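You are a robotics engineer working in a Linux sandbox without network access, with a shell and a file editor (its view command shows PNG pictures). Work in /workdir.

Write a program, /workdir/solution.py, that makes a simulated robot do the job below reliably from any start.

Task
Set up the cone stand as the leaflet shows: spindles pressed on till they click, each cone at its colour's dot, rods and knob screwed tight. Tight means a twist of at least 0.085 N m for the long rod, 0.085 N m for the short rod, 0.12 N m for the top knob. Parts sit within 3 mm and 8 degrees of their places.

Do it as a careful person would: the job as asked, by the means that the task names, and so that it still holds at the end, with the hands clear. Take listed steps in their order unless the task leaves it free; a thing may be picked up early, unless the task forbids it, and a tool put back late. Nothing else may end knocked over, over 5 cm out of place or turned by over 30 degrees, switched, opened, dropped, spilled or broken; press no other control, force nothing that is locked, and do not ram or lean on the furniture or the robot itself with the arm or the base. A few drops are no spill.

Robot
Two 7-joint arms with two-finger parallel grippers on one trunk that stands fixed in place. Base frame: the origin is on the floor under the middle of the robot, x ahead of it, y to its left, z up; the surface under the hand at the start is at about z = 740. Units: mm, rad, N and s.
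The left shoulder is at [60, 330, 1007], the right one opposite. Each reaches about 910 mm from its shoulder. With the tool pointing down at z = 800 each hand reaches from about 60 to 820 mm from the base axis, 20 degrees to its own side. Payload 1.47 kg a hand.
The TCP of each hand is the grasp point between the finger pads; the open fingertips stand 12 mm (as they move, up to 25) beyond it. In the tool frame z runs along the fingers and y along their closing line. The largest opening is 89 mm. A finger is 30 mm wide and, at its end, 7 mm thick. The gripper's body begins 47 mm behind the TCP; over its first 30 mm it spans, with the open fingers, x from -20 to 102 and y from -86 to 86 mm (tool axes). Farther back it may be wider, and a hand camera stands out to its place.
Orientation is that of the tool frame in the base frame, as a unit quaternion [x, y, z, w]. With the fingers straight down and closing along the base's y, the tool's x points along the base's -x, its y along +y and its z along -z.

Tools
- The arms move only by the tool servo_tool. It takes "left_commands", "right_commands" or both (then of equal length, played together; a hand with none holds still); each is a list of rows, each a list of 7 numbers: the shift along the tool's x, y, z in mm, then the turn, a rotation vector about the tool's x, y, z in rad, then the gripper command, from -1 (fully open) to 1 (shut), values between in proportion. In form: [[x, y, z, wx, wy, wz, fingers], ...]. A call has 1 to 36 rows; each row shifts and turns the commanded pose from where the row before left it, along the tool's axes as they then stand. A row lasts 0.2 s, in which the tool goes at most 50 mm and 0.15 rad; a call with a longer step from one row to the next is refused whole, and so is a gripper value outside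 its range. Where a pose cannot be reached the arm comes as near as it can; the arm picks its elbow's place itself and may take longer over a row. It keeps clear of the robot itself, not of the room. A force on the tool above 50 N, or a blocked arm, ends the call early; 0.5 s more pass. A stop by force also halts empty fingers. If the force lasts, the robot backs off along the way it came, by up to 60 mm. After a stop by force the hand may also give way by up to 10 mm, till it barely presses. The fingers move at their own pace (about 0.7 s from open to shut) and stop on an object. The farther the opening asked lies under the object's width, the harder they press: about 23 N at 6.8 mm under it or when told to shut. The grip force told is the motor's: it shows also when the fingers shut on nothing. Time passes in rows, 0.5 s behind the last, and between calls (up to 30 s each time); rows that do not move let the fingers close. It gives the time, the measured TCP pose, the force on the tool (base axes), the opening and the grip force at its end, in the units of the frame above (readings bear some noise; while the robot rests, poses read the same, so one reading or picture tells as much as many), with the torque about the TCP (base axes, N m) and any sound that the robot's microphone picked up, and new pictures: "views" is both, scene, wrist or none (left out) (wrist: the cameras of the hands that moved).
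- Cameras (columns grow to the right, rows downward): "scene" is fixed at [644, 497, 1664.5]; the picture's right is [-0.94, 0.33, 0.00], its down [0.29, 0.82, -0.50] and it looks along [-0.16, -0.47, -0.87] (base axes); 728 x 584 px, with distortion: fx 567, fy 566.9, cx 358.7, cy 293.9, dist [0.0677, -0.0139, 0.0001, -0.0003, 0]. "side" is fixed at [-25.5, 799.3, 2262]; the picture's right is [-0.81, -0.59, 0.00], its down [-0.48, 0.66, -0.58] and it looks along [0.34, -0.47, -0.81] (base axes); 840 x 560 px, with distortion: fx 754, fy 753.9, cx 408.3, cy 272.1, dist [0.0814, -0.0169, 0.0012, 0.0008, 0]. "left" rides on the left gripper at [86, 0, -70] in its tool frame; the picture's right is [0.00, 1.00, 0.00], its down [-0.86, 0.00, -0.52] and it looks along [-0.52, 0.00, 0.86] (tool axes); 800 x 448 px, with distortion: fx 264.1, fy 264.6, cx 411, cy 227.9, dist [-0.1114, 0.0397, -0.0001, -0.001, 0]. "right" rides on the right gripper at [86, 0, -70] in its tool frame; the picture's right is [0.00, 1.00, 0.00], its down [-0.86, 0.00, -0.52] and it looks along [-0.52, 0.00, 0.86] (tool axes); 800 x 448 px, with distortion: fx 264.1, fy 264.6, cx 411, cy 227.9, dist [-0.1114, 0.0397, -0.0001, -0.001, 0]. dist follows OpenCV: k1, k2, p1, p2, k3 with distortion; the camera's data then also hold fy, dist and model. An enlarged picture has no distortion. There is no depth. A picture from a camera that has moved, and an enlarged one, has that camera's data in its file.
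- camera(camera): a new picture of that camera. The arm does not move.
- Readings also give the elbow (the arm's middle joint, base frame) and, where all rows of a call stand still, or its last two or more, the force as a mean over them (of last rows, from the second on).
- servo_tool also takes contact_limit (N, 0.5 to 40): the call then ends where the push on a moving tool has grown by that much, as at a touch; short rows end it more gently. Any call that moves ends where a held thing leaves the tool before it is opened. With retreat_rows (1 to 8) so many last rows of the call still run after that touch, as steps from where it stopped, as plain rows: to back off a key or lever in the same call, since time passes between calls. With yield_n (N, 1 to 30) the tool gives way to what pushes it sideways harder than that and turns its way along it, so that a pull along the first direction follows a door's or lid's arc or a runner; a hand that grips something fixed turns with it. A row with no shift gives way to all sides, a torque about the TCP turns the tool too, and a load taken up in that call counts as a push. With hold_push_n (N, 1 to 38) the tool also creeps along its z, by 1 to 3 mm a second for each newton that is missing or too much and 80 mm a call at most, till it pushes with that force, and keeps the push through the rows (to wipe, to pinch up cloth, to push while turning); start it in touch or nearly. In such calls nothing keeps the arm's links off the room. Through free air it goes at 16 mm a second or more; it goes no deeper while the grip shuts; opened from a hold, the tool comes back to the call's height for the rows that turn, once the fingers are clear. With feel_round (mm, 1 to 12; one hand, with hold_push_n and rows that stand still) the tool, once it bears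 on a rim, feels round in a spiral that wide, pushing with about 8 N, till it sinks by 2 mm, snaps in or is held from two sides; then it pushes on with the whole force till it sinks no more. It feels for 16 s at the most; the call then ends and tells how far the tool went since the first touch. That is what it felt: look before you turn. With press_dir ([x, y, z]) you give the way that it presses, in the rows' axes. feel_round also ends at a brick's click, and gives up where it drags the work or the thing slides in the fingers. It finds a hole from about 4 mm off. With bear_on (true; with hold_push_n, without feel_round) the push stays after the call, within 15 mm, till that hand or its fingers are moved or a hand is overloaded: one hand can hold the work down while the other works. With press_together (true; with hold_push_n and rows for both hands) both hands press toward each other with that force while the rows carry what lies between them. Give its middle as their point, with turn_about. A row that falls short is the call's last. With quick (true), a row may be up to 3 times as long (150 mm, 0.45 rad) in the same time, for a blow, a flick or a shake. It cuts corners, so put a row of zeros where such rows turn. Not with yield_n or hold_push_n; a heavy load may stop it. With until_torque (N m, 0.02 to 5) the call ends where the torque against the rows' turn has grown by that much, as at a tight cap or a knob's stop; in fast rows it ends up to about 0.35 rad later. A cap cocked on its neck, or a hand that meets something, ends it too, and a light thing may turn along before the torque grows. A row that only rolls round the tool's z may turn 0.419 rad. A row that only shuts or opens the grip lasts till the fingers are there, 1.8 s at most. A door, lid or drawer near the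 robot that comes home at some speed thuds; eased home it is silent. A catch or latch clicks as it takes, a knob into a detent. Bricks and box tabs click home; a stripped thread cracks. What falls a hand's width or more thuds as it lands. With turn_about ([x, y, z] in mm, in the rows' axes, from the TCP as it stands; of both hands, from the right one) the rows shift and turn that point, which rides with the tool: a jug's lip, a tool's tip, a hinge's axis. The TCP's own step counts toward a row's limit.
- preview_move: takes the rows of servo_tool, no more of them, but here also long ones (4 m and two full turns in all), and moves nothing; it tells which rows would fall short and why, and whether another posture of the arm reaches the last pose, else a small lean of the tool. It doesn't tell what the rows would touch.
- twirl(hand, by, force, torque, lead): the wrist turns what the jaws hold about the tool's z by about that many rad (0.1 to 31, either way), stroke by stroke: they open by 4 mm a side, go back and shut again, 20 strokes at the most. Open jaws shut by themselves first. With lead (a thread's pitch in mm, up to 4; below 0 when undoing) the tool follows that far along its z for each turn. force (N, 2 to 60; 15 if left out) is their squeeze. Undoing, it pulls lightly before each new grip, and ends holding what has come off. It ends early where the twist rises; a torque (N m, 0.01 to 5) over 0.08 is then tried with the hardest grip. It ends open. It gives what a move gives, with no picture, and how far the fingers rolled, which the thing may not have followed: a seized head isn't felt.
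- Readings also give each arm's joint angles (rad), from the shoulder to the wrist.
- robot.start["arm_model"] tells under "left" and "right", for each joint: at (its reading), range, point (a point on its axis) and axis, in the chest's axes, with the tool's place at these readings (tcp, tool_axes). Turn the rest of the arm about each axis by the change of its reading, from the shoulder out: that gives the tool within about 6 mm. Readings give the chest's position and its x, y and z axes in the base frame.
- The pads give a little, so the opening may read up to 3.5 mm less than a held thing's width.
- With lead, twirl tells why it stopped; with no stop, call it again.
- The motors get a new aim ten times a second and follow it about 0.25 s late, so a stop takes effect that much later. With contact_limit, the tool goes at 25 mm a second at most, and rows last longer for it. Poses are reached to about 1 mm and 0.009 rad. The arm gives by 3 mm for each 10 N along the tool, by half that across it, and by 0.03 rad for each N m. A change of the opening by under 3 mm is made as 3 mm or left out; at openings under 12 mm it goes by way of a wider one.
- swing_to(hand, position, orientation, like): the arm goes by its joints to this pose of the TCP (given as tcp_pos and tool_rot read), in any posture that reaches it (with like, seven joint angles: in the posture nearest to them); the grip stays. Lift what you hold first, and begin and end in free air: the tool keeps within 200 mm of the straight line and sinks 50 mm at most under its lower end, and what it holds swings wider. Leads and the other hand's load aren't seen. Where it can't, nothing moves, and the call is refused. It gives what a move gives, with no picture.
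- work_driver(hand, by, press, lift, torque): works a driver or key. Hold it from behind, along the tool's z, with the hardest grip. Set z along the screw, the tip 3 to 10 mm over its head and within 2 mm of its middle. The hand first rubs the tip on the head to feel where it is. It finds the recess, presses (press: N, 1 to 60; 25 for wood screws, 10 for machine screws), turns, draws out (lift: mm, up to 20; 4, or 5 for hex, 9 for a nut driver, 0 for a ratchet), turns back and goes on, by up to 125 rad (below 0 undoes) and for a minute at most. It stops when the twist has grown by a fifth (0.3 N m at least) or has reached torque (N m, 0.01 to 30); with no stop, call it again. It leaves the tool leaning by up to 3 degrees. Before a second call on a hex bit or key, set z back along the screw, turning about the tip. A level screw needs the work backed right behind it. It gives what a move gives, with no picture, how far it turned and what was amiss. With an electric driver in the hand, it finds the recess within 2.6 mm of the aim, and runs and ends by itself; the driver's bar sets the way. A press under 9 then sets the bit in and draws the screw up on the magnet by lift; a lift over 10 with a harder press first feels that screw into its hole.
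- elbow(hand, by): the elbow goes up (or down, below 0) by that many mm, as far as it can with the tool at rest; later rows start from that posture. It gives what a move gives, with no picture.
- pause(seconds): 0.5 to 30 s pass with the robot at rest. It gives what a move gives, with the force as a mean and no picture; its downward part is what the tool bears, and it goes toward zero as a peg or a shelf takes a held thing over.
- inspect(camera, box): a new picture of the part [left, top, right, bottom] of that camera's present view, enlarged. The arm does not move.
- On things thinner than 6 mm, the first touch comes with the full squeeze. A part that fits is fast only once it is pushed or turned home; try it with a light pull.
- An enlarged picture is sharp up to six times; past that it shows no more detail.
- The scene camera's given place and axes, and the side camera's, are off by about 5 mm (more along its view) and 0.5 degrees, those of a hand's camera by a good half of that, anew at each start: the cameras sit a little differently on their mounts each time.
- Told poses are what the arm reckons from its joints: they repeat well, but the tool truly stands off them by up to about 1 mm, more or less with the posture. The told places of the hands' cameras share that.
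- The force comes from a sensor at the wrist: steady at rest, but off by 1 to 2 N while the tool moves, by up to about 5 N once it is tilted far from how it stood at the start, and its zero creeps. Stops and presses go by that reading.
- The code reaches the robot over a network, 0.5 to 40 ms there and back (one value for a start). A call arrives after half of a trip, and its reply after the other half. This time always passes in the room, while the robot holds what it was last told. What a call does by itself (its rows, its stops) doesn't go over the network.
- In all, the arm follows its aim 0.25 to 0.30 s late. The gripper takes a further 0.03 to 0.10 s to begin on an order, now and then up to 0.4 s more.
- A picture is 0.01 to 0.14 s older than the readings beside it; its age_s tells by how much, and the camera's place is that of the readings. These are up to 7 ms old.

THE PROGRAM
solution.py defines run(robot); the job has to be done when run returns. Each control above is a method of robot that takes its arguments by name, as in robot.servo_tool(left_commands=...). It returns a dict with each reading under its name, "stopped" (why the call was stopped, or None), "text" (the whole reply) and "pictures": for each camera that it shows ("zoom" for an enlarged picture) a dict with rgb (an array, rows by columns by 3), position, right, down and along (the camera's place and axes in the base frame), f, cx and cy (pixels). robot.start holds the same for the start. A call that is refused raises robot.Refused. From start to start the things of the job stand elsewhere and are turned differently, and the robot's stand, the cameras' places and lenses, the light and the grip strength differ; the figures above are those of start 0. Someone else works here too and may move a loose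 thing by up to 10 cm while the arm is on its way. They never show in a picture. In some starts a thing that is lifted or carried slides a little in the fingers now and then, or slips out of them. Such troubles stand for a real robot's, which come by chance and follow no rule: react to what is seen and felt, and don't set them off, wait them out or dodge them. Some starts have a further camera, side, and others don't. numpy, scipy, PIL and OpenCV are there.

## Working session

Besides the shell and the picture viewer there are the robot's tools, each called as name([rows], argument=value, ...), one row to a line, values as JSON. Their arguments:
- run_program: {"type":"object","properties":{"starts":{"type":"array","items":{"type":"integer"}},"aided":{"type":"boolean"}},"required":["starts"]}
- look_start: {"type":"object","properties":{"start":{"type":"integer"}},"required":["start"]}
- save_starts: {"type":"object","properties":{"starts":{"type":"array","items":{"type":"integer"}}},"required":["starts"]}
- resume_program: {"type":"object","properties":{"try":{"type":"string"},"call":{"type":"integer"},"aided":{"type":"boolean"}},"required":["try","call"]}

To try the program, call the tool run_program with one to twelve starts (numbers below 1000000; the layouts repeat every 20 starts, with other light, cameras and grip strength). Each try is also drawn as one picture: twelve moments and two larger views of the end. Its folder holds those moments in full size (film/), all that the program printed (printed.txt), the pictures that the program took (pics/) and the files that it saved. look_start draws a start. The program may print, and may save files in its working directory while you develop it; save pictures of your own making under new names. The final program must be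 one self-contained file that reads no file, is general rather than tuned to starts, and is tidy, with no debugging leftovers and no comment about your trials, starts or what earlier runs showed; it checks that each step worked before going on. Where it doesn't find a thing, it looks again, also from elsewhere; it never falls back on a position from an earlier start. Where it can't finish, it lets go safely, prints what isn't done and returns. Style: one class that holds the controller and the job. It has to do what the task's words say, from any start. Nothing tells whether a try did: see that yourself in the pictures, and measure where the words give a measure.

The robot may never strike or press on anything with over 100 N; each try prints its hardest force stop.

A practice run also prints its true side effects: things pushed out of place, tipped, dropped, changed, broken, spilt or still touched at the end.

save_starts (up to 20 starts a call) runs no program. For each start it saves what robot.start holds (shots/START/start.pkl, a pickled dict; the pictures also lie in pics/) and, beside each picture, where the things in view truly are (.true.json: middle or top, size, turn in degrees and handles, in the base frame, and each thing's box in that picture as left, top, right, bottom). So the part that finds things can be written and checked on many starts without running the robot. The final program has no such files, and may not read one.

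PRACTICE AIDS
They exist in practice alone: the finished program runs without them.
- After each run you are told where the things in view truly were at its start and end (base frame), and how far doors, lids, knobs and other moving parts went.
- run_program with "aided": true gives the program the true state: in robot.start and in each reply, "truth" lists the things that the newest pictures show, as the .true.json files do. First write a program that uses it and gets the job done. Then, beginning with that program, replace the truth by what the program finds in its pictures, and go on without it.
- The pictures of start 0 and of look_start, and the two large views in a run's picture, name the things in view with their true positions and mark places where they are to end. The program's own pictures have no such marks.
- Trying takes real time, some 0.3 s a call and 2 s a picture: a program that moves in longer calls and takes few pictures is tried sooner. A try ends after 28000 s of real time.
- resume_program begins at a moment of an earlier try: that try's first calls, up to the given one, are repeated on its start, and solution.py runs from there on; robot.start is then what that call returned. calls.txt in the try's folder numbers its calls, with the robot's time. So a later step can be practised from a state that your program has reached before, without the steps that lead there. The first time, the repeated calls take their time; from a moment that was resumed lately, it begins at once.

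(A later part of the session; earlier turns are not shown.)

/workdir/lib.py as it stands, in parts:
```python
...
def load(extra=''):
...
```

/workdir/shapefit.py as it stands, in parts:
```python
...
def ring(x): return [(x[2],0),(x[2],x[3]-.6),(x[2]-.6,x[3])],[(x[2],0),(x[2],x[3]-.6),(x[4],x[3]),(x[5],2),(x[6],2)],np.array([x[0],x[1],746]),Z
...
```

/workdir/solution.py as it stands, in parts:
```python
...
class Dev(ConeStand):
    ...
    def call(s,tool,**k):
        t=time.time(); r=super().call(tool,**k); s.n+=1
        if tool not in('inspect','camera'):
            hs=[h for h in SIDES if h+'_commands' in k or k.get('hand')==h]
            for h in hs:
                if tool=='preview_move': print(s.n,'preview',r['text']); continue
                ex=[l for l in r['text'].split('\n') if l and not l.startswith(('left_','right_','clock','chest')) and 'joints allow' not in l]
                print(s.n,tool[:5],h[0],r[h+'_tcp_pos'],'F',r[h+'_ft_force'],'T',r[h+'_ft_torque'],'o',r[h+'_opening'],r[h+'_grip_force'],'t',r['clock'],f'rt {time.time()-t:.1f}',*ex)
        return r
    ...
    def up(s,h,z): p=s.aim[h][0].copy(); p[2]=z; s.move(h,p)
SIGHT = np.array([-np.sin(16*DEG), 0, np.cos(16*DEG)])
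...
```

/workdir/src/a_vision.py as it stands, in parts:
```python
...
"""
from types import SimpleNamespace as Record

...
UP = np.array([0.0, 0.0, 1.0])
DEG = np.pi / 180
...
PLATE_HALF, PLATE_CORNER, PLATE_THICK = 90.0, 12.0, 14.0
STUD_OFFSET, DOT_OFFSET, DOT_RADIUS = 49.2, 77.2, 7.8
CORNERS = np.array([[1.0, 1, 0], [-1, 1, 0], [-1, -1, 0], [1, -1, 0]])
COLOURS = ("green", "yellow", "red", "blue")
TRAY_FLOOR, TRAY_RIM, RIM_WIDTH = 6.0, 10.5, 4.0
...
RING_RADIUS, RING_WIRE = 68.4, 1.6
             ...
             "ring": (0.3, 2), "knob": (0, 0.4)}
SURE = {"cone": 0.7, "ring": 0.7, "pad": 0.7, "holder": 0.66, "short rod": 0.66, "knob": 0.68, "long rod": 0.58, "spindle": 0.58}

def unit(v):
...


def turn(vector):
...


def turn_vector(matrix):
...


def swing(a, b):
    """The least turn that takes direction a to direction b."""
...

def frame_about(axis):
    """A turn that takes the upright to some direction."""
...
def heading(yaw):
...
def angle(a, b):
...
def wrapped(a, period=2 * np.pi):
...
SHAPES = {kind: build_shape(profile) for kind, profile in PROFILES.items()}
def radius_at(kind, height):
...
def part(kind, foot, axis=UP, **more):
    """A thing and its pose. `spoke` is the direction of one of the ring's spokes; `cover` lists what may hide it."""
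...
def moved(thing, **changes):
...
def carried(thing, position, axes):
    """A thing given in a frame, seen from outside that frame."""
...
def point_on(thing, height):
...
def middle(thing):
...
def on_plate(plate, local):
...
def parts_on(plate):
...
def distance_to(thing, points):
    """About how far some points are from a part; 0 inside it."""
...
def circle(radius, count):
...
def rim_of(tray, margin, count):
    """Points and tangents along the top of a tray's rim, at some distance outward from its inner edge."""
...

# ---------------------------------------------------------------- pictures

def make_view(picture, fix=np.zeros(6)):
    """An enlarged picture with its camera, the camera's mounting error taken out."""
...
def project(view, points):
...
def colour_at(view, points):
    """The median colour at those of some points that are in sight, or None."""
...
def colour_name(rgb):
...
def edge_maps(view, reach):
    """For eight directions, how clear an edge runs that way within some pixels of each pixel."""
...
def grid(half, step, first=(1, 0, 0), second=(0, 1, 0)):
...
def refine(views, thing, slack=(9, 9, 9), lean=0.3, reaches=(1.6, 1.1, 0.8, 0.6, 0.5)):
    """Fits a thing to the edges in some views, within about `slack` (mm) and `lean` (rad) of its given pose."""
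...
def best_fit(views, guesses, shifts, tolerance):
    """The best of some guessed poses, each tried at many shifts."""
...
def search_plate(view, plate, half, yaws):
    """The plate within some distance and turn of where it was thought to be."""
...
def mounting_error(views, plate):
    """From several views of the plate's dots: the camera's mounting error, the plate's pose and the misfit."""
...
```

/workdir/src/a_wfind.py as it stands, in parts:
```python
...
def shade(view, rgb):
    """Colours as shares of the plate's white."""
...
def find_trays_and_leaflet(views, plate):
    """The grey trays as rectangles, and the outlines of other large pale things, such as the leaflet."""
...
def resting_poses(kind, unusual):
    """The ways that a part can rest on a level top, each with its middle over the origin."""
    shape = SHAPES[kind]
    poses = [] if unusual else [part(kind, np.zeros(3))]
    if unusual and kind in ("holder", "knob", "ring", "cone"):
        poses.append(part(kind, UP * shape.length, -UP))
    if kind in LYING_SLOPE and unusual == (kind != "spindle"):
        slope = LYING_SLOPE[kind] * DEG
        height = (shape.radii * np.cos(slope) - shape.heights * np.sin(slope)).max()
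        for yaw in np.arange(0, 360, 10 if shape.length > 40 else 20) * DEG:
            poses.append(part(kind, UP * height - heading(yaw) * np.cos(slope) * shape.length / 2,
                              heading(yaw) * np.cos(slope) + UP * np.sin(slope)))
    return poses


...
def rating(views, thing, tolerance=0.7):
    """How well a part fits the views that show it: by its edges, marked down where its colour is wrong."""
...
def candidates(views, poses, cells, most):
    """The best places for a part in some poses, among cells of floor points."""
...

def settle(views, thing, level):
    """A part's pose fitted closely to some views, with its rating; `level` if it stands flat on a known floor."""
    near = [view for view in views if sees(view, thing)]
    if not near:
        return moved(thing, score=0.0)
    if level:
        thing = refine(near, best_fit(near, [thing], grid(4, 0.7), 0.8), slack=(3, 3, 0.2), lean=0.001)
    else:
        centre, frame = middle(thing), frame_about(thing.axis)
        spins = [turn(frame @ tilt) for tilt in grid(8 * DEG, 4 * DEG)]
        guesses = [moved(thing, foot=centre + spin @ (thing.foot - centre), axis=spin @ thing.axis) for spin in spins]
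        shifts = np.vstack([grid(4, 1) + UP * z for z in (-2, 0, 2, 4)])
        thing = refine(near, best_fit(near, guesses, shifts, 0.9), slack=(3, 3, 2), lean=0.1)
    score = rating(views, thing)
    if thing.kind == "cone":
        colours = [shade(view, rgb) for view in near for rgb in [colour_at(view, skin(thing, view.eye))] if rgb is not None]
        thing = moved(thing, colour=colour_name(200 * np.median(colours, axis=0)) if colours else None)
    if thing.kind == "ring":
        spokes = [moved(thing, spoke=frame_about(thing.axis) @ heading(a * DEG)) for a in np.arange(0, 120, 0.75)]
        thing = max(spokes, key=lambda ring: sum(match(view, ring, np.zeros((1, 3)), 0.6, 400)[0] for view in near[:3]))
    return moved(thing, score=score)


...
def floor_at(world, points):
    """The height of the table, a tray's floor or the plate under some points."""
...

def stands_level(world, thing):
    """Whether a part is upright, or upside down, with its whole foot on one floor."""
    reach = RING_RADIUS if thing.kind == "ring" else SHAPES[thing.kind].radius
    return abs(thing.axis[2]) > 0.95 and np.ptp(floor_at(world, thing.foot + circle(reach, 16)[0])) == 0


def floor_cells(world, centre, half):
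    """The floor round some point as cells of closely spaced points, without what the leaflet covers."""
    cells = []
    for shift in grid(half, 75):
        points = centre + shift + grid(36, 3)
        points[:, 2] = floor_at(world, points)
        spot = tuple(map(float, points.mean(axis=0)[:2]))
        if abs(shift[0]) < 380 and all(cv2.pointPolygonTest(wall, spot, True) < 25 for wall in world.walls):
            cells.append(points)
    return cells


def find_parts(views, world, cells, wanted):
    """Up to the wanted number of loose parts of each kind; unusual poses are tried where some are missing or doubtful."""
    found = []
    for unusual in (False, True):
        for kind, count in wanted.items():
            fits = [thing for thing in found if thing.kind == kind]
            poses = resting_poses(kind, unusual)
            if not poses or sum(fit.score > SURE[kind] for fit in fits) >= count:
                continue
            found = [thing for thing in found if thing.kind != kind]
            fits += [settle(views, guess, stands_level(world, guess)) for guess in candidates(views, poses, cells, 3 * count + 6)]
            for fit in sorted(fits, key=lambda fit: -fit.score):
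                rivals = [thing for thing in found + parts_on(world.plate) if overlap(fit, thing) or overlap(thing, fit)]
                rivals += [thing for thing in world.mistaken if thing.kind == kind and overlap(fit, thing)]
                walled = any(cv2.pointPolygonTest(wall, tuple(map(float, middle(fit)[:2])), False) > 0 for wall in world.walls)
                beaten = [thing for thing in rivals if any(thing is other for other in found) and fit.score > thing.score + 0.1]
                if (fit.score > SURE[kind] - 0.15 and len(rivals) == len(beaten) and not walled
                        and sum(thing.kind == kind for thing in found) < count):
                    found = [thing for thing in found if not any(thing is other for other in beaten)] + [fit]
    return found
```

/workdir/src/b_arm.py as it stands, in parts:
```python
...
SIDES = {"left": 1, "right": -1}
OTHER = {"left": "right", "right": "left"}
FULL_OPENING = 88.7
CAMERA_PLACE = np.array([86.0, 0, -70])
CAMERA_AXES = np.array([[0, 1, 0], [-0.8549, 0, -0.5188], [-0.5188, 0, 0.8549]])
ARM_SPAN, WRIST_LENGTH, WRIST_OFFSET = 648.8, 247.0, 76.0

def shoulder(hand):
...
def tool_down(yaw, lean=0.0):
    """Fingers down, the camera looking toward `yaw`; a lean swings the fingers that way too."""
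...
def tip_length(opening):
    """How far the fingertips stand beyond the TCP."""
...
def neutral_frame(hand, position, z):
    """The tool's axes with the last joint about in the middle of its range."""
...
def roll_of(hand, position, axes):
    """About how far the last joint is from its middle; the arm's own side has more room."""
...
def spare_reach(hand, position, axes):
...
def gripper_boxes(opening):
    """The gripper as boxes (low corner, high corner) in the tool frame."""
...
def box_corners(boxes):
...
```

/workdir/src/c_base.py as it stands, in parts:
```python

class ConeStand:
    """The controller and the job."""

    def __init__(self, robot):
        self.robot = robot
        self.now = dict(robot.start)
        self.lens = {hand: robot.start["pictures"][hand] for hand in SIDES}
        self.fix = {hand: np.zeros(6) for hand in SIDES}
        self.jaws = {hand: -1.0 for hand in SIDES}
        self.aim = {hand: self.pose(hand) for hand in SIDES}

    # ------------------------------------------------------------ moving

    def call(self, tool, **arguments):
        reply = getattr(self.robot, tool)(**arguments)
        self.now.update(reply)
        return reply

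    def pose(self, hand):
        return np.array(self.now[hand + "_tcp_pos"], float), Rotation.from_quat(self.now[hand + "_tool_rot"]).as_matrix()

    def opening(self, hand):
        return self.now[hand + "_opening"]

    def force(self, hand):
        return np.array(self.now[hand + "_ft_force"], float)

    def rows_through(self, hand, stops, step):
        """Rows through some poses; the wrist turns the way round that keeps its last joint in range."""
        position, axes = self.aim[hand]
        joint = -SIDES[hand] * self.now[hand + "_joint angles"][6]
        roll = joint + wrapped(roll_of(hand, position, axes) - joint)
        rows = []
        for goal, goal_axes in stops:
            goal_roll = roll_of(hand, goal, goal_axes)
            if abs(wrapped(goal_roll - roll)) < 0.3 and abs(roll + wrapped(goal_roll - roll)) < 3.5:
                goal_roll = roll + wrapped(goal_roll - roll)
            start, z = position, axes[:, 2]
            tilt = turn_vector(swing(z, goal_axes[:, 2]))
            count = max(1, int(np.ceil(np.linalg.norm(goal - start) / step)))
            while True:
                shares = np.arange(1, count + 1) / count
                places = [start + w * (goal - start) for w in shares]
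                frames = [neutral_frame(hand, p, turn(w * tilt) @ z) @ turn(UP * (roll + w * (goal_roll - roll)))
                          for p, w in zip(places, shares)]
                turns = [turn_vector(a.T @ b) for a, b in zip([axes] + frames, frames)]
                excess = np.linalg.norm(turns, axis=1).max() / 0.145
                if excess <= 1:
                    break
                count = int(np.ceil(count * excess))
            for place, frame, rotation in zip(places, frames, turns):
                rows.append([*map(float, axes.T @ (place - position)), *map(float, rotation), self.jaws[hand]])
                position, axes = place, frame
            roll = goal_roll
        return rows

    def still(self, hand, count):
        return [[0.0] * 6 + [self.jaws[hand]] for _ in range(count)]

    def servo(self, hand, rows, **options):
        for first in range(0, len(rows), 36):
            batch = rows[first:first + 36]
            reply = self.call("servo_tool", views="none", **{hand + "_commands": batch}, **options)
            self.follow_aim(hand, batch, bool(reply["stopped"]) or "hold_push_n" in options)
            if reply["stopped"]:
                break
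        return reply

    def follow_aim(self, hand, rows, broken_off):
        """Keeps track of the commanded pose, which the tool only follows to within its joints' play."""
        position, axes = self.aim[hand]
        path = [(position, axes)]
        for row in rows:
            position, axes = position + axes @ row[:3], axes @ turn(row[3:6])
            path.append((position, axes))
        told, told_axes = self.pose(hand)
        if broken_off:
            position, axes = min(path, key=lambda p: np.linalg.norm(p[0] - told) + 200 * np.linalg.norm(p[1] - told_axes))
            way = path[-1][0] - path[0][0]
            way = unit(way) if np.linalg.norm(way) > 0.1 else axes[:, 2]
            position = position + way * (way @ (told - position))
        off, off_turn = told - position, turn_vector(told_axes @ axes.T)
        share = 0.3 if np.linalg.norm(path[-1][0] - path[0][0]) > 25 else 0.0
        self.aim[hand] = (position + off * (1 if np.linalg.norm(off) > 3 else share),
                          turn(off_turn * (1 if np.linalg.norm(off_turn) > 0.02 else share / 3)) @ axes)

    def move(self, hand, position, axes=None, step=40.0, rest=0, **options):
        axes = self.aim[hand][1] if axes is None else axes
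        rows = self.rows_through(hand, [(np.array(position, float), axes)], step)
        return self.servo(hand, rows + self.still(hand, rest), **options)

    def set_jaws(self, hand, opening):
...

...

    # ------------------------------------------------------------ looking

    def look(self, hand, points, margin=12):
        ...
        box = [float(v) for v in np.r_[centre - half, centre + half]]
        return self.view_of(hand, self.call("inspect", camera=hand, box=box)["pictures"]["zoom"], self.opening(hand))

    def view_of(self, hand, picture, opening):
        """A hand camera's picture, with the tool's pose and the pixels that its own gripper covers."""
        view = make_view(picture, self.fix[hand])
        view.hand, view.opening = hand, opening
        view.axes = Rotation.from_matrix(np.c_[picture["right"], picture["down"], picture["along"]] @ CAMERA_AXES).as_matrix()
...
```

View /workdir/pics/a.png

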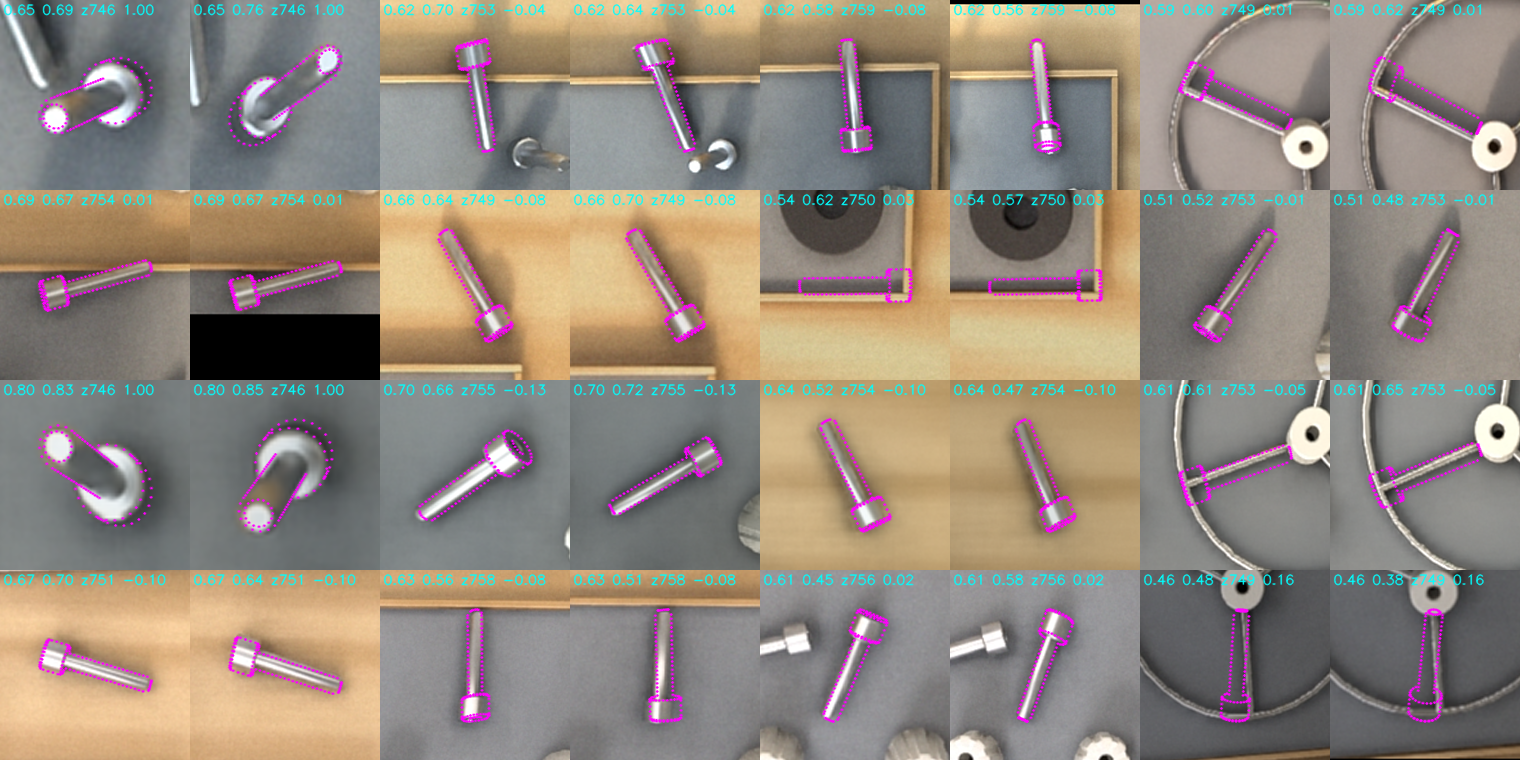

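```bash
cd /workdir && python3 - <<'E'
s=open('src/a_wfind.py').read()
s=s.replace('''        shifts = np.vstack([grid(4, 1) + UP * z for z in (-2, 0, 2, 4)])
        thing = refine(near, best_fit(near, guesses, shifts, 0.9), slack=(3, 3, 2), lean=0.1)
''','''        shifts = np.vstack([grid(4, 1) + UP * z for z in (-play, 0, play)])
        thing = refine(near, best_fit(near, guesses, shifts, 0.9), slack=(3, 3, play), lean=0.1)
''')
s=s.replace('''def settle(views, thing, level):
    """A part's pose fitted closely to some views, with its rating; `level` if it stands flat on a known floor."""''',
'''def settle(views, thing, play):
    """A part's pose fitted closely to some views, with its rating. `play` is how unsure its height is."""''')
s=s.replace("    if level:\n        thing = refine(","    if play == 0:\n        thing = refine(")
i=s.index('def stands_level'); j=s.index('def floor_cells')
s=s[:i]+'''def height_play(world, thing):
    """How unsure a resting part's height is: not at all where it stands on one floor, most where it bridges two."""
    if np.ptp(floor_at(world, surface(thing))) > 0:
        return 3.0
    return 0.0 if abs(thing.axis[2]) > 0.95 else 0.7


def wires_of(ring):
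    spokes = [np.outer(np.arange(11, 68, 2.0), turn(ring.axis * a) @ ring.spoke) for a in np.arange(3) * 2 * np.pi / 3]
    return point_on(ring, RING_WIRE) + np.vstack([circle(RING_RADIUS, 200)[0] @ frame_about(ring.axis).T] + spokes)


def surface(thing):
    """Points all over a part's outside."""
    length = SHAPES[thing.kind].length
    heights = np.linspace(0.01, length - 0.01, int(length / 6) + 2)[:, None, None]
    points = (circle(1, 20)[0] * radius_at(thing.kind, heights) + UP * heights).reshape(-1, 3)
    points = thing.foot + points @ frame_about(thing.axis).T
    return np.vstack([points, wires_of(thing)[::3] + RING_WIRE * UP]) if thing.kind == "ring" else points


def without_lines(view, points):
    """A view that has no edges along some lines of points, such as rims and wires."""
    keep = np.ones(view.rgb.shape[:2], np.uint8)
    for pixel, distance in zip(np.clip(project(view, points), -99, 9999), np.linalg.norm(points - view.eye, axis=1)):
        cv2.circle(keep, tuple(map(int, pixel.round())), int(3.5 * view.f / distance + 1), 0, -1)
    edge_maps(view, 1)
    return moved(view, edges={None: [edges * keep for edges in view.edges[None]]})


'''+s[j:]
s=s.replace('''            fits += [settle(views, guess, stands_level(world, guess)) for guess in candidates(views, poses, cells, 3 * count + 6)]
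''','''            lines = [rim_of(tray, RIM_WIDTH / 2, 110)[0] for tray in world.trays]
            lines += [wires_of(thing) for thing in found if thing.kind == "ring"]
            plain = [without_lines(view, np.vstack(lines)) for view in views] if kind == "spindle" and lines else views
            fits += [settle(plain, guess, height_play(world, guess)) for guess in candidates(plain, poses, cells, 3 * count + 6)]
''')
open('src/a_wfind.py','w').write(s)
E
(OMP_NUM_THREADS=1 python3 t10.py 0 > o0.txt 2>&1 & OMP_NUM_THREADS=1 python3 t10.py 1 > o1.txt 2>&1; wait); cat o0.txt o1.txt | sed 's/np.float64//g; s/min.*sp / /' | cut -c1-330
```

```text
016_start0 15s 20  [0.74 0.65 0.6  0.58] ['b', 'y', 'r', 'g'] [(66.7)] []
016_start2 15s 20  [0.75 0.66 0.58 0.51] ['y', 'b', 'r', 'g'] [(60.0)] []
016_start4 15s 20  [0.8  0.71 0.63 0.62] ['y', 'b', 'r', 'g'] [(33.0)] []
016_start6 15s 20  [0.73 0.67 0.66 0.66] ['b', 'r', 'y', 'g'] [(111.0)] []
016_start8 15s 20  [0.77 0.73 0.73 0.73] ['y', 'r', 'b', 'g'] [(66.7)] []
017_start10 16s 20  [0.66 0.61 0.58 0.56] ['b', 'r', 'y', 'g'] [(56.2)] []
016_start12 15s 20  [0.78 0.72 0.69 0.66] ['r', 'b', 'y', 'g'] [(58.5)] []
016_start3 15s 20  [0.76 0.73 0.67 0.62] ['b', 'r', 'y', 'g'] [(52.5)] []
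016_start5 14s 20  [0.82 0.8  0.64 0.63] ['y', 'r', 'b', 'g'] [(111.0)] []
016_start7 15s 20  [0.78 0.77 0.72 0.71] ['r', 'y', 'b', 'g'] [(59.2)] []
016_start9 15s 20  [0.67 0.62 0.61 0.6 ] ['r', 'y', 'b', 'g'] [(64.5)] []
017_start4 17s 21  [0.78 0.66 0.64 0.64 0.44] ['b', 'y', 'r', 'g'] [(33.0)] []
```

```bash
cd /workdir && python3 - <<'E'
s=open('src/a_vision.py').read()
s=s.replace('"long rod": 0.58, "spindle": 0.58','"long rod": 0.58, "spindle": 0.55')
s=s.replace('from types import','from functools import partial\nfrom itertools import permutations, product\nfrom types import')
open('src/a_vision.py','w').write(s)
s=open('src/a_wfind.py').read()
s=s.replace('("holder", "knob", "ring", "cone")','("holder", "knob")')
open('src/a_wfind.py','w').write(s)
E
cat >> src/b_arm.py <<'E'


def clearance(position, axes, opening, hold, cloud):
    """How near (up to 30 mm) the gripper, and any part in it, comes to the points of a cloud."""
    boxes = gripper_boxes(opening)
    if hold is None:
        cloud = cloud[cloud[:, 2] > position[2] + (box_corners(boxes) @ axes[2]).min() - 1]
    local = (cloud - position) @ axes
    local = local[(abs(local - [20, 0, -45]) < [150, 125, 240]).all(axis=1)]
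    gaps = np.maximum(np.maximum(boxes[:, 0] - local[:, None], local[:, None] - boxes[:, 1]), 0)
    room = np.sqrt((gaps ** 2).sum(axis=2).min(initial=900))
    if hold is not None:
        room = min(room, distance_to(hold, local).min(initial=30))
        if hold.kind == "ring":
            height = (local - hold.foot) @ hold.axis
            outward = np.linalg.norm(local - point_on(hold, height), axis=1) - RING_RADIUS - RING_WIRE
            room = min(room, np.hypot(np.maximum(outward, 0), height).min(initial=30))
    return float(room)


def strain(hand, position, axes):
    """How awkward a pose is for an arm; infinite where it won't do."""
    spare, roll = spare_reach(hand, position, axes), abs(roll_of(hand, position, axes))
    inward = np.linalg.norm((position - WRIST_LENGTH * axes[:, 2] - shoulder(hand))[:2])
    if spare < 4 or roll > 2.65 or inward < 150 or SIDES[hand] * position[1] < -240:
        return np.inf
    return max(0, 30 - spare) / 10 + 0.15 * roll ** 2 + max(0, 280 - inward) / 40


def squeeze(room):
    """The cost of passing an obstacle that closely."""
    return max(0, 14 - room) / 4 + 20 * (room < 2.5)


def stop_pose(hand, stop):
    """A stop on a route is a position, the fingers' direction and the wrist's roll."""
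    position, z, roll = stop
    return position, neutral_frame(hand, position, z) @ turn(UP * roll)


def stops_along(route, step):
    """Stops at most `step` apart along a route's straight legs; a radian counts as 110 mm."""
    stops = []
    for (a, a_z, a_roll), (b, b_z, b_roll) in zip(route, route[1:]):
        tilt = turn_vector(swing(a_z, b_z))
        count = int(np.ceil(max(np.linalg.norm(b - a), 110 * (abs(b_roll - a_roll) + np.linalg.norm(tilt))) / step - 0.005))
        stops += [(a + w * (b - a), turn(w * tilt) @ a_z, a_roll + w * (b_roll - a_roll)) for w in np.arange(1, count + 1) / max(count, 1)]
    return stops


def raised(hand, stop, height):
    """A stop lifted to some height, and drawn in toward the shoulder as far as the arm's reach demands."""
    position = np.r_[stop[0][:2], max(height, stop[0][2])]
    inward = unit((shoulder(hand) - position) * [1, 1, 0])
    for _ in range(40):
        if position[2] == stop[0][2] or spare_reach(hand, *stop_pose(hand, (position, *stop[1:]))) > 6:
            break
        position = position + 8 * inward
    return (position, *stop[1:])


def routes(hand, start, goal, lowest, detours):
    """Ways from stop to stop that cross at some height or above it, the shortest first."""
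    found = [[start, goal]] if np.linalg.norm((goal[0] - start[0])[:2]) < 60 or min(start[0][2], goal[0][2]) >= lowest else []
    halfway = (unit(start[1] + goal[1]), (start[2] + goal[2]) / 2)
    for height in max(lowest, min(start[0][2], goal[0][2])) + np.array([0, 30, 60, 100, 140, 190, 250]):
        for detour in [[]] + [[raised(hand, (np.r_[spot[:2], 0], *halfway), height)] for spot in detours]:
            found.append([start, raised(hand, start, height), *detour, raised(hand, goal, height), goal])
    return sorted(found, key=lambda route: sum(np.linalg.norm(b[0] - a[0]) for a, b in zip(route, route[1:])))


def vantage(hand, target, eye, yaw):
    """The tool's pose that puts its camera at an eye point, or as near as it can, looking at a target."""
    outward = (eye - shoulder(hand)) * [1, 1, 0]
    eye = eye + unit(outward) * max(0, 400 - np.linalg.norm(outward))
    for _ in range(40):
        axes = swing(tool_down(yaw) @ SIGHT, unit(target - eye)) @ tool_down(yaw)
        position = eye - axes @ CAMERA_PLACE
        if spare_reach(hand, position, axes) > 20:
            break
        eye = eye - 15 * unit(outward)
    return position, axes


# ---------------------------------------------------------------- grasps

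# tips: how far above its foot the fingertips hold a part from its top end; width: the part's width there;
# room: the opening that clears it; cover: how much of its foot end the fingers may hide to pass it to the other hand.
GRIPS = {
    "spindle": Record(tips=32, width=8, room=24, cover=19),
    "pad": Record(tips=1.5, width=50, room=66, cover=0),
    "holder": Record(tips=16, width=29.5, room=46, cover=12),
    "long rod": Record(tips=70, width=18, room=36, cover=55),
    "short rod": Record(tips=38, width=18, room=36, cover=33),
    "cone": Record(tips=60, width=38.5, room=58, cover=42),
    "ring": Record(tips=6, width=22, room=40, cover=0),
    "knob": Record(tips=2.5, width=28, room=46, cover=6),
}
FINGER_HALF = 15.0
SPINS = np.arange(0, 360, 10) * DEG


def grasp(tip, axes, width, room):
    """A grasp, given by where the middle of the fingertips' edge comes to be once they shut."""
    return Record(position=tip - axes[:, 2] * tip_length(width), axes=axes, width=width, room=room)


def top_grasp(thing, spin, lean, tips=0.0):
    """From the part's top end, as it is fitted; the fingers may lean in their own plane for reach."""
    grip = GRIPS[thing.kind]
    axes = frame_about(thing.axis) @ tool_down(spin, lean)
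    aside = 7.0 if lean and grip.tips < 8 else 0.0
    height = max(tips, grip.tips, 1.5 + (FINGER_HALF - aside) * abs(np.sin(lean)))
    return grasp(point_on(thing, height) + axes[:, 0] * aside, axes, grip.width, grip.room)


def foot_grasp(thing, spin, lean):
    """From the foot end of a part that stands upside down."""
    cover = GRIPS[thing.kind].cover
    width = 2 * radius_at(thing.kind, 1.0)
    return grasp(point_on(thing, cover), frame_about(-thing.axis) @ tool_down(spin, lean), width, width + 18)


def side_grasp(thing, floor, way, pitch, rock, back, lift):
    """Across the foot end of a lying part; None where the fingertips can't get below its axis."""
    along = way * unit(thing.axis * [1, 1, 0])
    axes = np.c_[along, np.cross(along, UP), -UP] @ turn([rock, 0, 0]) @ turn([0, pitch, 0])
    cover = GRIPS[thing.kind].cover - back
    width = 2 * radius_at(thing.kind, np.linspace(max(cover - 2 * FINGER_HALF, 1), cover, 9)).max()
    centre = point_on(thing, cover - FINGER_HALF)
    slant = FINGER_HALF * abs(np.sin(pitch)) + (width / 2 + 10) * abs(np.sin(rock))
    depth = min(centre[2] - floor - 1.5 - slant, 12) - lift
    return grasp(centre - axes[:, 2] * depth / axes[2, 2], axes, width, width + 14) if depth > 2 else None


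def hold_of(thing, position, axes):
    """A part as the fingers hold it: in the tool's frame, and centred between them."""
    hold = carried(thing, -axes.T @ position, axes.T)
    return moved(hold, foot=hold.foot * [1, 0, 1], axis=unit(hold.axis * [1, 0, 1]), cover=())


def upright_pose(hold, foot, spin):
    """The tool's pose that stands a held part with its foot at some place."""
    axes = turn(UP * spin) @ swing(tool_down(0) @ hold.axis, UP) @ tool_down(0)
    return foot - axes @ hold.foot, axes


def sighting_pose(position, axes, height):
    """Above a pose and a little behind it, so that the camera sees past a held part."""
    return position + UP * (height + 22) - 28 * unit(axes[:, 0] * [1, 1, 0]), axes


# ---------------------------------------------------------------- the steps

# seat: the height of a part's foot over the plate; mate: what it goes onto, and that thing's seat;
# twist (N m): how tight it is screwed.
FITS = {
    "spindle": Record(seat=0, mate="stud", mate_seat=0, twist=0),
    "pad": Record(seat=0, mate="spindle", mate_seat=0, twist=0),
    "holder": Record(seat=12, mate="spindle", mate_seat=0, twist=0),
    "long rod": Record(seat=0, mate="centre stud", mate_seat=0, twist=0.12),
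    "short rod": Record(seat=95, mate="long rod", mate_seat=0, twist=0.12),
    "cone": Record(seat=9, mate="holder", mate_seat=12, twist=0),
    "ring": Record(seat=157.8, mate="short rod", mate_seat=95, twist=0),
    "knob": Record(seat=175.8, mate="short rod", mate_seat=95, twist=0.15),
}
AT_CORNERS = ("spindle", "pad", "holder", "cone")


def entry_of(kind):
    """How far above its seat a part first meets what it goes onto."""
    fit = FITS[kind]
    return (SHAPES["spindle"].length if kind == "cone" else fit.mate_seat + SHAPES[fit.mate].length) - fit.seat


class Mishap(Exception):
    """A step went wrong in a way that a fresh look may put right."""
E
python3 - <<'E'
s=open('/workdir/src/b_arm.py').read()
s=s.replace('''ARM_SPAN,''','''SIGHT = np.array([-np.sin(16 * DEG), 0, np.cos(16 * DEG)])
ARM_SPAN,''',1)
open('/workdir/src/b_arm.py','w').write(s)
s=open('/workdir/src/c_base.py').read()
i=s.index('    # ------------------------------------------------------------ looking')
look=s[i:]
fa=s[s.index('    def follow_aim'):s.index('    def move(')]
new='''

class ConeStand:
    """The controller and the job."""

    def __init__(self, robot):
        self.robot = robot
        self.now = dict(robot.start)
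        self.lens = {hand: robot.start["pictures"][hand] for hand in SIDES}
        self.fix = {hand: np.zeros(6) for hand in SIDES}
        self.white = {hand: np.full(3, 220.0) for hand in SIDES}
        self.jaws = {hand: -1.0 for hand in SIDES}
        self.aim = {hand: self.pose(hand) for hand in SIDES}
        self.holds = {hand: None for hand in SIDES}
        self.world = Record(plate=part("plate", [560, 0, 740 + PLATE_THICK], yaw=0.0), trays=[], walls=[], loose=[], mistaken=[])
        self.steps = []

    # ------------------------------------------------------------ moving

    def call(self, tool, **arguments):
        reply = getattr(self.robot, tool)(**arguments)
        self.now.update(reply)
        return reply

    def pose(self, hand):
        return np.array(self.now[hand + "_tcp_pos"], float), Rotation.from_quat(self.now[hand + "_tool_rot"]).as_matrix()

    def opening(self, hand):
        return self.now[hand + "_opening"]

    def roll(self, hand):
        return -SIDES[hand] * self.now[hand + "_joint angles"][6]

    def in_hand(self, hand):
        return carried(self.holds[hand], *self.pose(hand))

    def check_holds(self):
        for hand, hold in self.holds.items():
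            if hold and self.opening(hand) < max(FULL_OPENING * (1 - self.jaws[hand]) / 2 + 1, 0.4 * hold.width):
                self.holds[hand] = None
                raise Mishap(f"the {hold.kind} slipped out of the fingers")

    def still(self, hand, count):
        return [[0.0] * 6 + [self.jaws[hand]] for _ in range(count)]

    def servo(self, hand, rows, **options):
        for first in range(0, len(rows), 36):
            batch = rows[first:first + 36]
            reply = self.call("servo_tool", views="none", **{hand + "_commands": batch}, **options)
            self.follow_aim(hand, batch, bool(reply["stopped"]) or "hold_push_n" in options)
            self.check_holds()
            if reply["stopped"]:
                break
        return reply

'''+fa+'''    def move(self, hand, position, axes=None, step=30.0, **options):
        """A short, straight move."""
        start, start_axes = self.aim[hand]
        shift = start_axes.T @ (position - start)
        rotation = np.zeros(3) if axes is None else turn_vector(start_axes.T @ axes)
        count = int(max(np.linalg.norm(shift) / step, np.linalg.norm(rotation) / 0.14)) + 1
        rows = [[*map(float, np.r_[shift @ turn(rotation * i / count), rotation] / count), self.jaws[hand]] for i in range(count)]
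        return self.servo(hand, rows, **options)

    def shift(self, hand, by, **options):
        return self.move(hand, self.aim[hand][0] + by, **options)

    def move_exactly(self, hand, position, axes):
        self.move(hand, position, axes)
        for _ in range(2):
            told, told_axes = self.pose(hand)
            if np.linalg.norm(position - told) > 0.25 or np.linalg.norm(axes - told_axes) > 0.006:
                self.shift(hand, position - told, axes=axes @ told_axes.T @ self.aim[hand][1])

    def swing_arm(self, hand, stop):
        """A move by the joints that keeps the elbow up."""
        position, axes = stop_pose(hand, stop)
        joints = self.now[hand + "_joint angles"]
        wrist = position - WRIST_LENGTH * stop[1] - shoulder(hand)
        like = [-SIDES[hand] * np.arctan2(wrist[1], wrist[0]), joints[1], 0, joints[3], 0, joints[5], -SIDES[hand] * stop[2]]
        try:
            self.call("swing_to", hand=hand, position=position.tolist(), like=[float(a) for a in like],
                      orientation=Rotation.from_matrix(axes).as_quat().tolist())
            self.aim[hand] = self.pose(hand)
            self.check_holds()
        except self.robot.Refused:
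            self.move(hand, position, axes)

    def obstacles(self, hand, but=None):
        """Points on all that a hand might run into, the other hand included."""
        world, plate = self.world, self.world.plate
        clouds = [surface(thing) for thing in world.loose + parts_on(plate) if thing is not but]
        clouds += [rim_of(tray, margin, 80)[0] for tray in world.trays for margin in (0, RIM_WIDTH)]
        clouds += [on_plate(plate, grid(PLATE_HALF, 9)), on_plate(plate, np.vstack([CORNERS * STUD_OFFSET + 8 * UP, 10 * UP]))]
        for wall in world.walls:
            line = np.vstack([np.linspace(a, b, int(np.linalg.norm(b - a) / 12) + 2) for a, b in zip(wall, np.roll(wall, 1, 0))])
            clouds += [np.c_[line, np.full(len(line), plate.foot[2] + height)] for height in np.arange(0, 300, 15)]
        other = OTHER[hand]
        return np.vstack(clouds + [hand_surface(*self.pose(other), self.opening(other), None)])

    def travel(self, hand, position, axes):
        """Goes to a pose by the shortest way that keeps clear of everything."""
        here, here_axes = self.pose(hand)
        cloud, hold, opening = self.obstacles(hand), self.holds[hand], self.opening(hand)
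        start = (here, here_axes[:, 2], self.roll(hand) + wrapped(roll_of(hand, here, here_axes) - self.roll(hand)))
        goal = (position, axes[:, 2], roll_of(hand, position, axes))
        ends = [(stop[0], clearance(*stop_pose(hand, stop), opening, hold, cloud) - 1) for stop in (start, goal)]

        def margin(stop):
            pose = stop_pose(hand, stop)
            needed = min(16, *(room + 0.15 * np.linalg.norm(stop[0] - end) for end, room in ends))
            return min(clearance(*pose, opening, hold, cloud) - needed, spare_reach(hand, *pose) + 3)

        line = np.linspace(here, position, 12)[:, :2]
        tops = [surface(thing)[:, 2].max() for thing in self.world.loose
                if np.linalg.norm(line - thing.foot[:2], axis=1).min() < 190]
        hanging = max(30, hold.foot[2] if hold else 0)
        centre = self.world.plate.foot
        detours = [centre + 150 * heading(a * DEG) for a in (90, 135, 180, 225, 270)] + [(here + position) / 2 - [130, 0, 0]]
        best = (-np.inf, None)
        for route in routes(hand, start, goal, max(tops + [centre[2]]) + 16 + hanging, detours):
            worst = np.inf
            for stop in stops_along(route, 14):
                worst = min(worst, margin(stop))
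                if worst <= best[0]:
                    break
            best = max(best, (worst, route), key=lambda option: option[0])
            if worst >= 0:
                break
        for stop in stops_along(best[1], 150):
            self.swing_arm(hand, stop)
        if np.linalg.norm(self.pose(hand)[0] - position) > 10:
            raise Mishap("the arm didn't get where it was sent")

    def park(self, hand):
        place = np.array([400.0, 370.0 * SIDES[hand], 1060.0])
        if np.linalg.norm(self.pose(hand)[0] - place) > 10:
            self.travel(hand, place, tool_down(np.pi))

    def set_jaws(self, hand, opening):
        self.jaws[hand] = float(np.clip(1 - 2 * opening / FULL_OPENING, -1, 1))
        self.servo(hand, self.still(hand, 1))

    def let_go(self, hand, opening):
        self.holds[hand] = None
        self.set_jaws(hand, opening)

'''
look=look.replace("view.hand, view.opening = hand, opening","view.white = self.white[hand]")
open('/workdir/src/c_base.py','w').write(new+look)
s=open('/workdir/src/b_arm.py').read()
s=s.replace('''def clearance(''','''def hand_surface(position, axes, opening, hold):
    """Points all over a gripper, and any part in it."""
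    shares = np.array(list(product(np.linspace(0, 1, 4), np.linspace(0, 1, 4), np.linspace(0, 1, 7))))
    points = [low + shares * (high - low) for low, high in gripper_boxes(opening)] + ([surface(hold)] if hold else [])
    return position + np.vstack(points) @ axes.T


def clearance(''')
s=s.replace('''def hand_surface(position, axes, opening, hold):
    """Points all over a gripper, and any part in it."""''','''def hand_surface(position, axes, opening):
    """Points all over a gripper."""''').replace(" + ([surface(hold)] if hold else [])","")
open('/workdir/src/b_arm.py','w').write(s)
s=open('/workdir/src/c_base.py').read()
s=s.replace("self.opening(other), None)","self.opening(other))")
open('/workdir/src/c_base.py','w').write(s)
E
cat > src/d_job.py <<'E'

    def look_at(self, hand, thing, margin=10):
        return self.look(hand, (surface(thing)[:, None] + margin * CORNERS).reshape(-1, 3), 0)

    def go_to_see(self, hand, target, eye, yaw=np.pi):
        """Takes a hand's camera to an eye point, or higher where something is in the way."""
        self.park(OTHER[hand])
        cloud = self.obstacles(hand)
        poses = [vantage(hand, target, eye + UP * lift, yaw) for lift in range(0, 160, 20)]
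        clear = (pose for pose in poses if clearance(*pose, self.opening(hand), self.holds[hand], cloud) > 20)
        self.travel(hand, *next(clear, poses[-1]))

    def wide_view(self, hand):
        """The part of the camera's picture that the fingers leave free."""
        rows, columns = self.lens[hand]["rgb"].shape[:2]
        left = float(np.clip(self.lens[hand]["cx"] - 0.306 * columns, 0, 0.388 * columns))
        picture = self.call("inspect", camera=hand, box=[left, 0.0, left + 0.612 * columns, 0.612 * rows])["pictures"]["zoom"]
        return self.view_of(hand, picture, self.opening(hand))

    def find_plate(self, hand):
        """Looks for the plate from above where it was, then from further places."""
        plate = self.world.plate
        for dx, dy in ((0, 0), (-90, 130), (-90, -130), (60, 0)):
            target = plate.foot + [dx, dy, 0]
            self.go_to_see(hand, target, target + [-20, 40 * SIDES[hand], 375])
            view = self.wide_view(hand)
            found = search_plate(view, plate, 260, np.arange(-45, 45, 5) * DEG)
            if found.score > 0.7:
                self.world.plate = refine([view], found, slack=(3, 3, 0.01), lean=0.001)
                return
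        raise Mishap("the plate isn't in sight")

    def calibrate(self, hand):
        """Finds how a hand's camera sits on its mount from views of the plate. Gives those views."""
        side = SIDES[hand]
        for _ in range(3):
            centre, views = self.world.plate.foot, []
            for dx, dy, yaw in ((-170, 0, 20), (-20, 20, 50), (-30, -140, 90), (70, 0, 180), (-80, 40, 180), (-30, 150, 270)):
                self.go_to_see(hand, centre, centre + [dx, dy * side, 240], yaw * side * DEG)
                views.append(self.look(hand, centre + 100 * CORNERS, 0))
            fix, plate, misfit = mounting_error(views, self.world.plate)
            if misfit < 0.7:
                views = [self.view_of(hand, view.picture, self.opening(hand), fix) for view in views]
                whites = [colour_at(view, on_plate(plate, grid(60, 15))) for view in views]
                self.white[hand] = np.median([white for white in whites if white is not None], axis=0)
                self.fix[hand], self.world.plate = fix, plate
                return [moved(view, white=self.white[hand]) for view in views]
            self.find_plate(hand)
        raise Mishap(f"the {hand} camera can't be calibrated")

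    def dot_colours(self, views):
        """The colour of the dot at each of the plate's corners."""
        places = on_plate(self.world.plate, CORNERS * DOT_OFFSET)
        seen = [[colour_name(200 * shade(view, rgb)) for view in views for rgb in [colour_at(view, place + circle(4, 8)[0])]
                 if rgb is not None] for place in places]
        return max(permutations(COLOURS), key=lambda order: sum(names.count(name) for names, name in zip(seen, order)))

    def survey(self):
        """Looks over the whole table and notes the trays, the leaflet and every loose part."""
        world, views = self.world, []
        for hand, side in SIDES.items():
            for dx, eye_dx, dy in ((170, 70, 130), (170, 70, 340), (40, 40, 360), (40, 40, 150),
                                   (-90, -70, 130), (-90, -70, 340), (-220, -170, 360), (-220, -170, 150)):
                self.go_to_see(hand, world.plate.foot + [dx, dy * side, -10], world.plate.foot + [eye_dx, dy * side, 320])
                views.append(self.wide_view(hand))
        world.trays, world.walls = find_trays_and_leaflet(views, world.plate)
        wanted = {kind: sum(step.kind == kind for step in self.steps) for kind in SURE}
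        world.loose = find_parts(views, world, floor_cells(world, world.plate.foot, 600), wanted)

    # ------------------------------------------------------------ planning

    def seat_of(self, step):
        return on_plate(self.world.plate, step.foot)

    def plan_seating(self, hand, hold, step):
        """The cost of the best way to hold a part over its seat, and the tool's spin about the upright for that."""
        cloud, seat, entry = self.obstacles(hand), self.seat_of(step), entry_of(step.kind)
        spins = SPINS
        if hold.spoke.any():
            has, wants = upright_pose(hold, seat, 0)[1] @ hold.spoke, turn(UP * self.world.plate.yaw) @ step.spoke
            spins = np.arctan2(wants[1], wants[0]) - np.arctan2(has[1], has[0]) + np.arange(3) * 2 * np.pi / 3

        def cost(spin):
            pose = upright_pose(hold, seat, spin)
            sighting = sighting_pose(*pose, entry)
            effort = max(strain(hand, *pose), strain(hand, pose[0] + UP * (entry + 14), pose[1]), strain(hand, *sighting))
            if effort == np.inf:
                return effort
            return (effort + squeeze(clearance(*pose, GRIPS[step.kind].room, None, cloud))
                    + squeeze(clearance(*sighting, GRIPS[step.kind].width, hold, cloud) - 4))

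        return min((cost(spin), spin) for spin in spins)

    def plan_pick(self, hand, thing, lean):
        """The cost of the best grasp of a loose part, and a function that gives that grasp from the part's pose."""
        cloud = self.obstacles(hand, thing)
        if thing.axis[2] > 0.9:
            styles = [(0, partial(top_grasp, spin=spin, lean=lean)) for spin in SPINS]
        elif thing.axis[2] < -0.9:
            styles = [(-6 * tilt, partial(foot_grasp, spin=spin, lean=tilt)) for spin in SPINS for tilt in (0, -15 * DEG)]
        else:
            floor = float(floor_at(self.world, point_on(thing, np.array([0, 10.0]))).min())
            styles = [(6 * abs(pitch) + 10 * abs(rock) + back / 6 + lift / 2,
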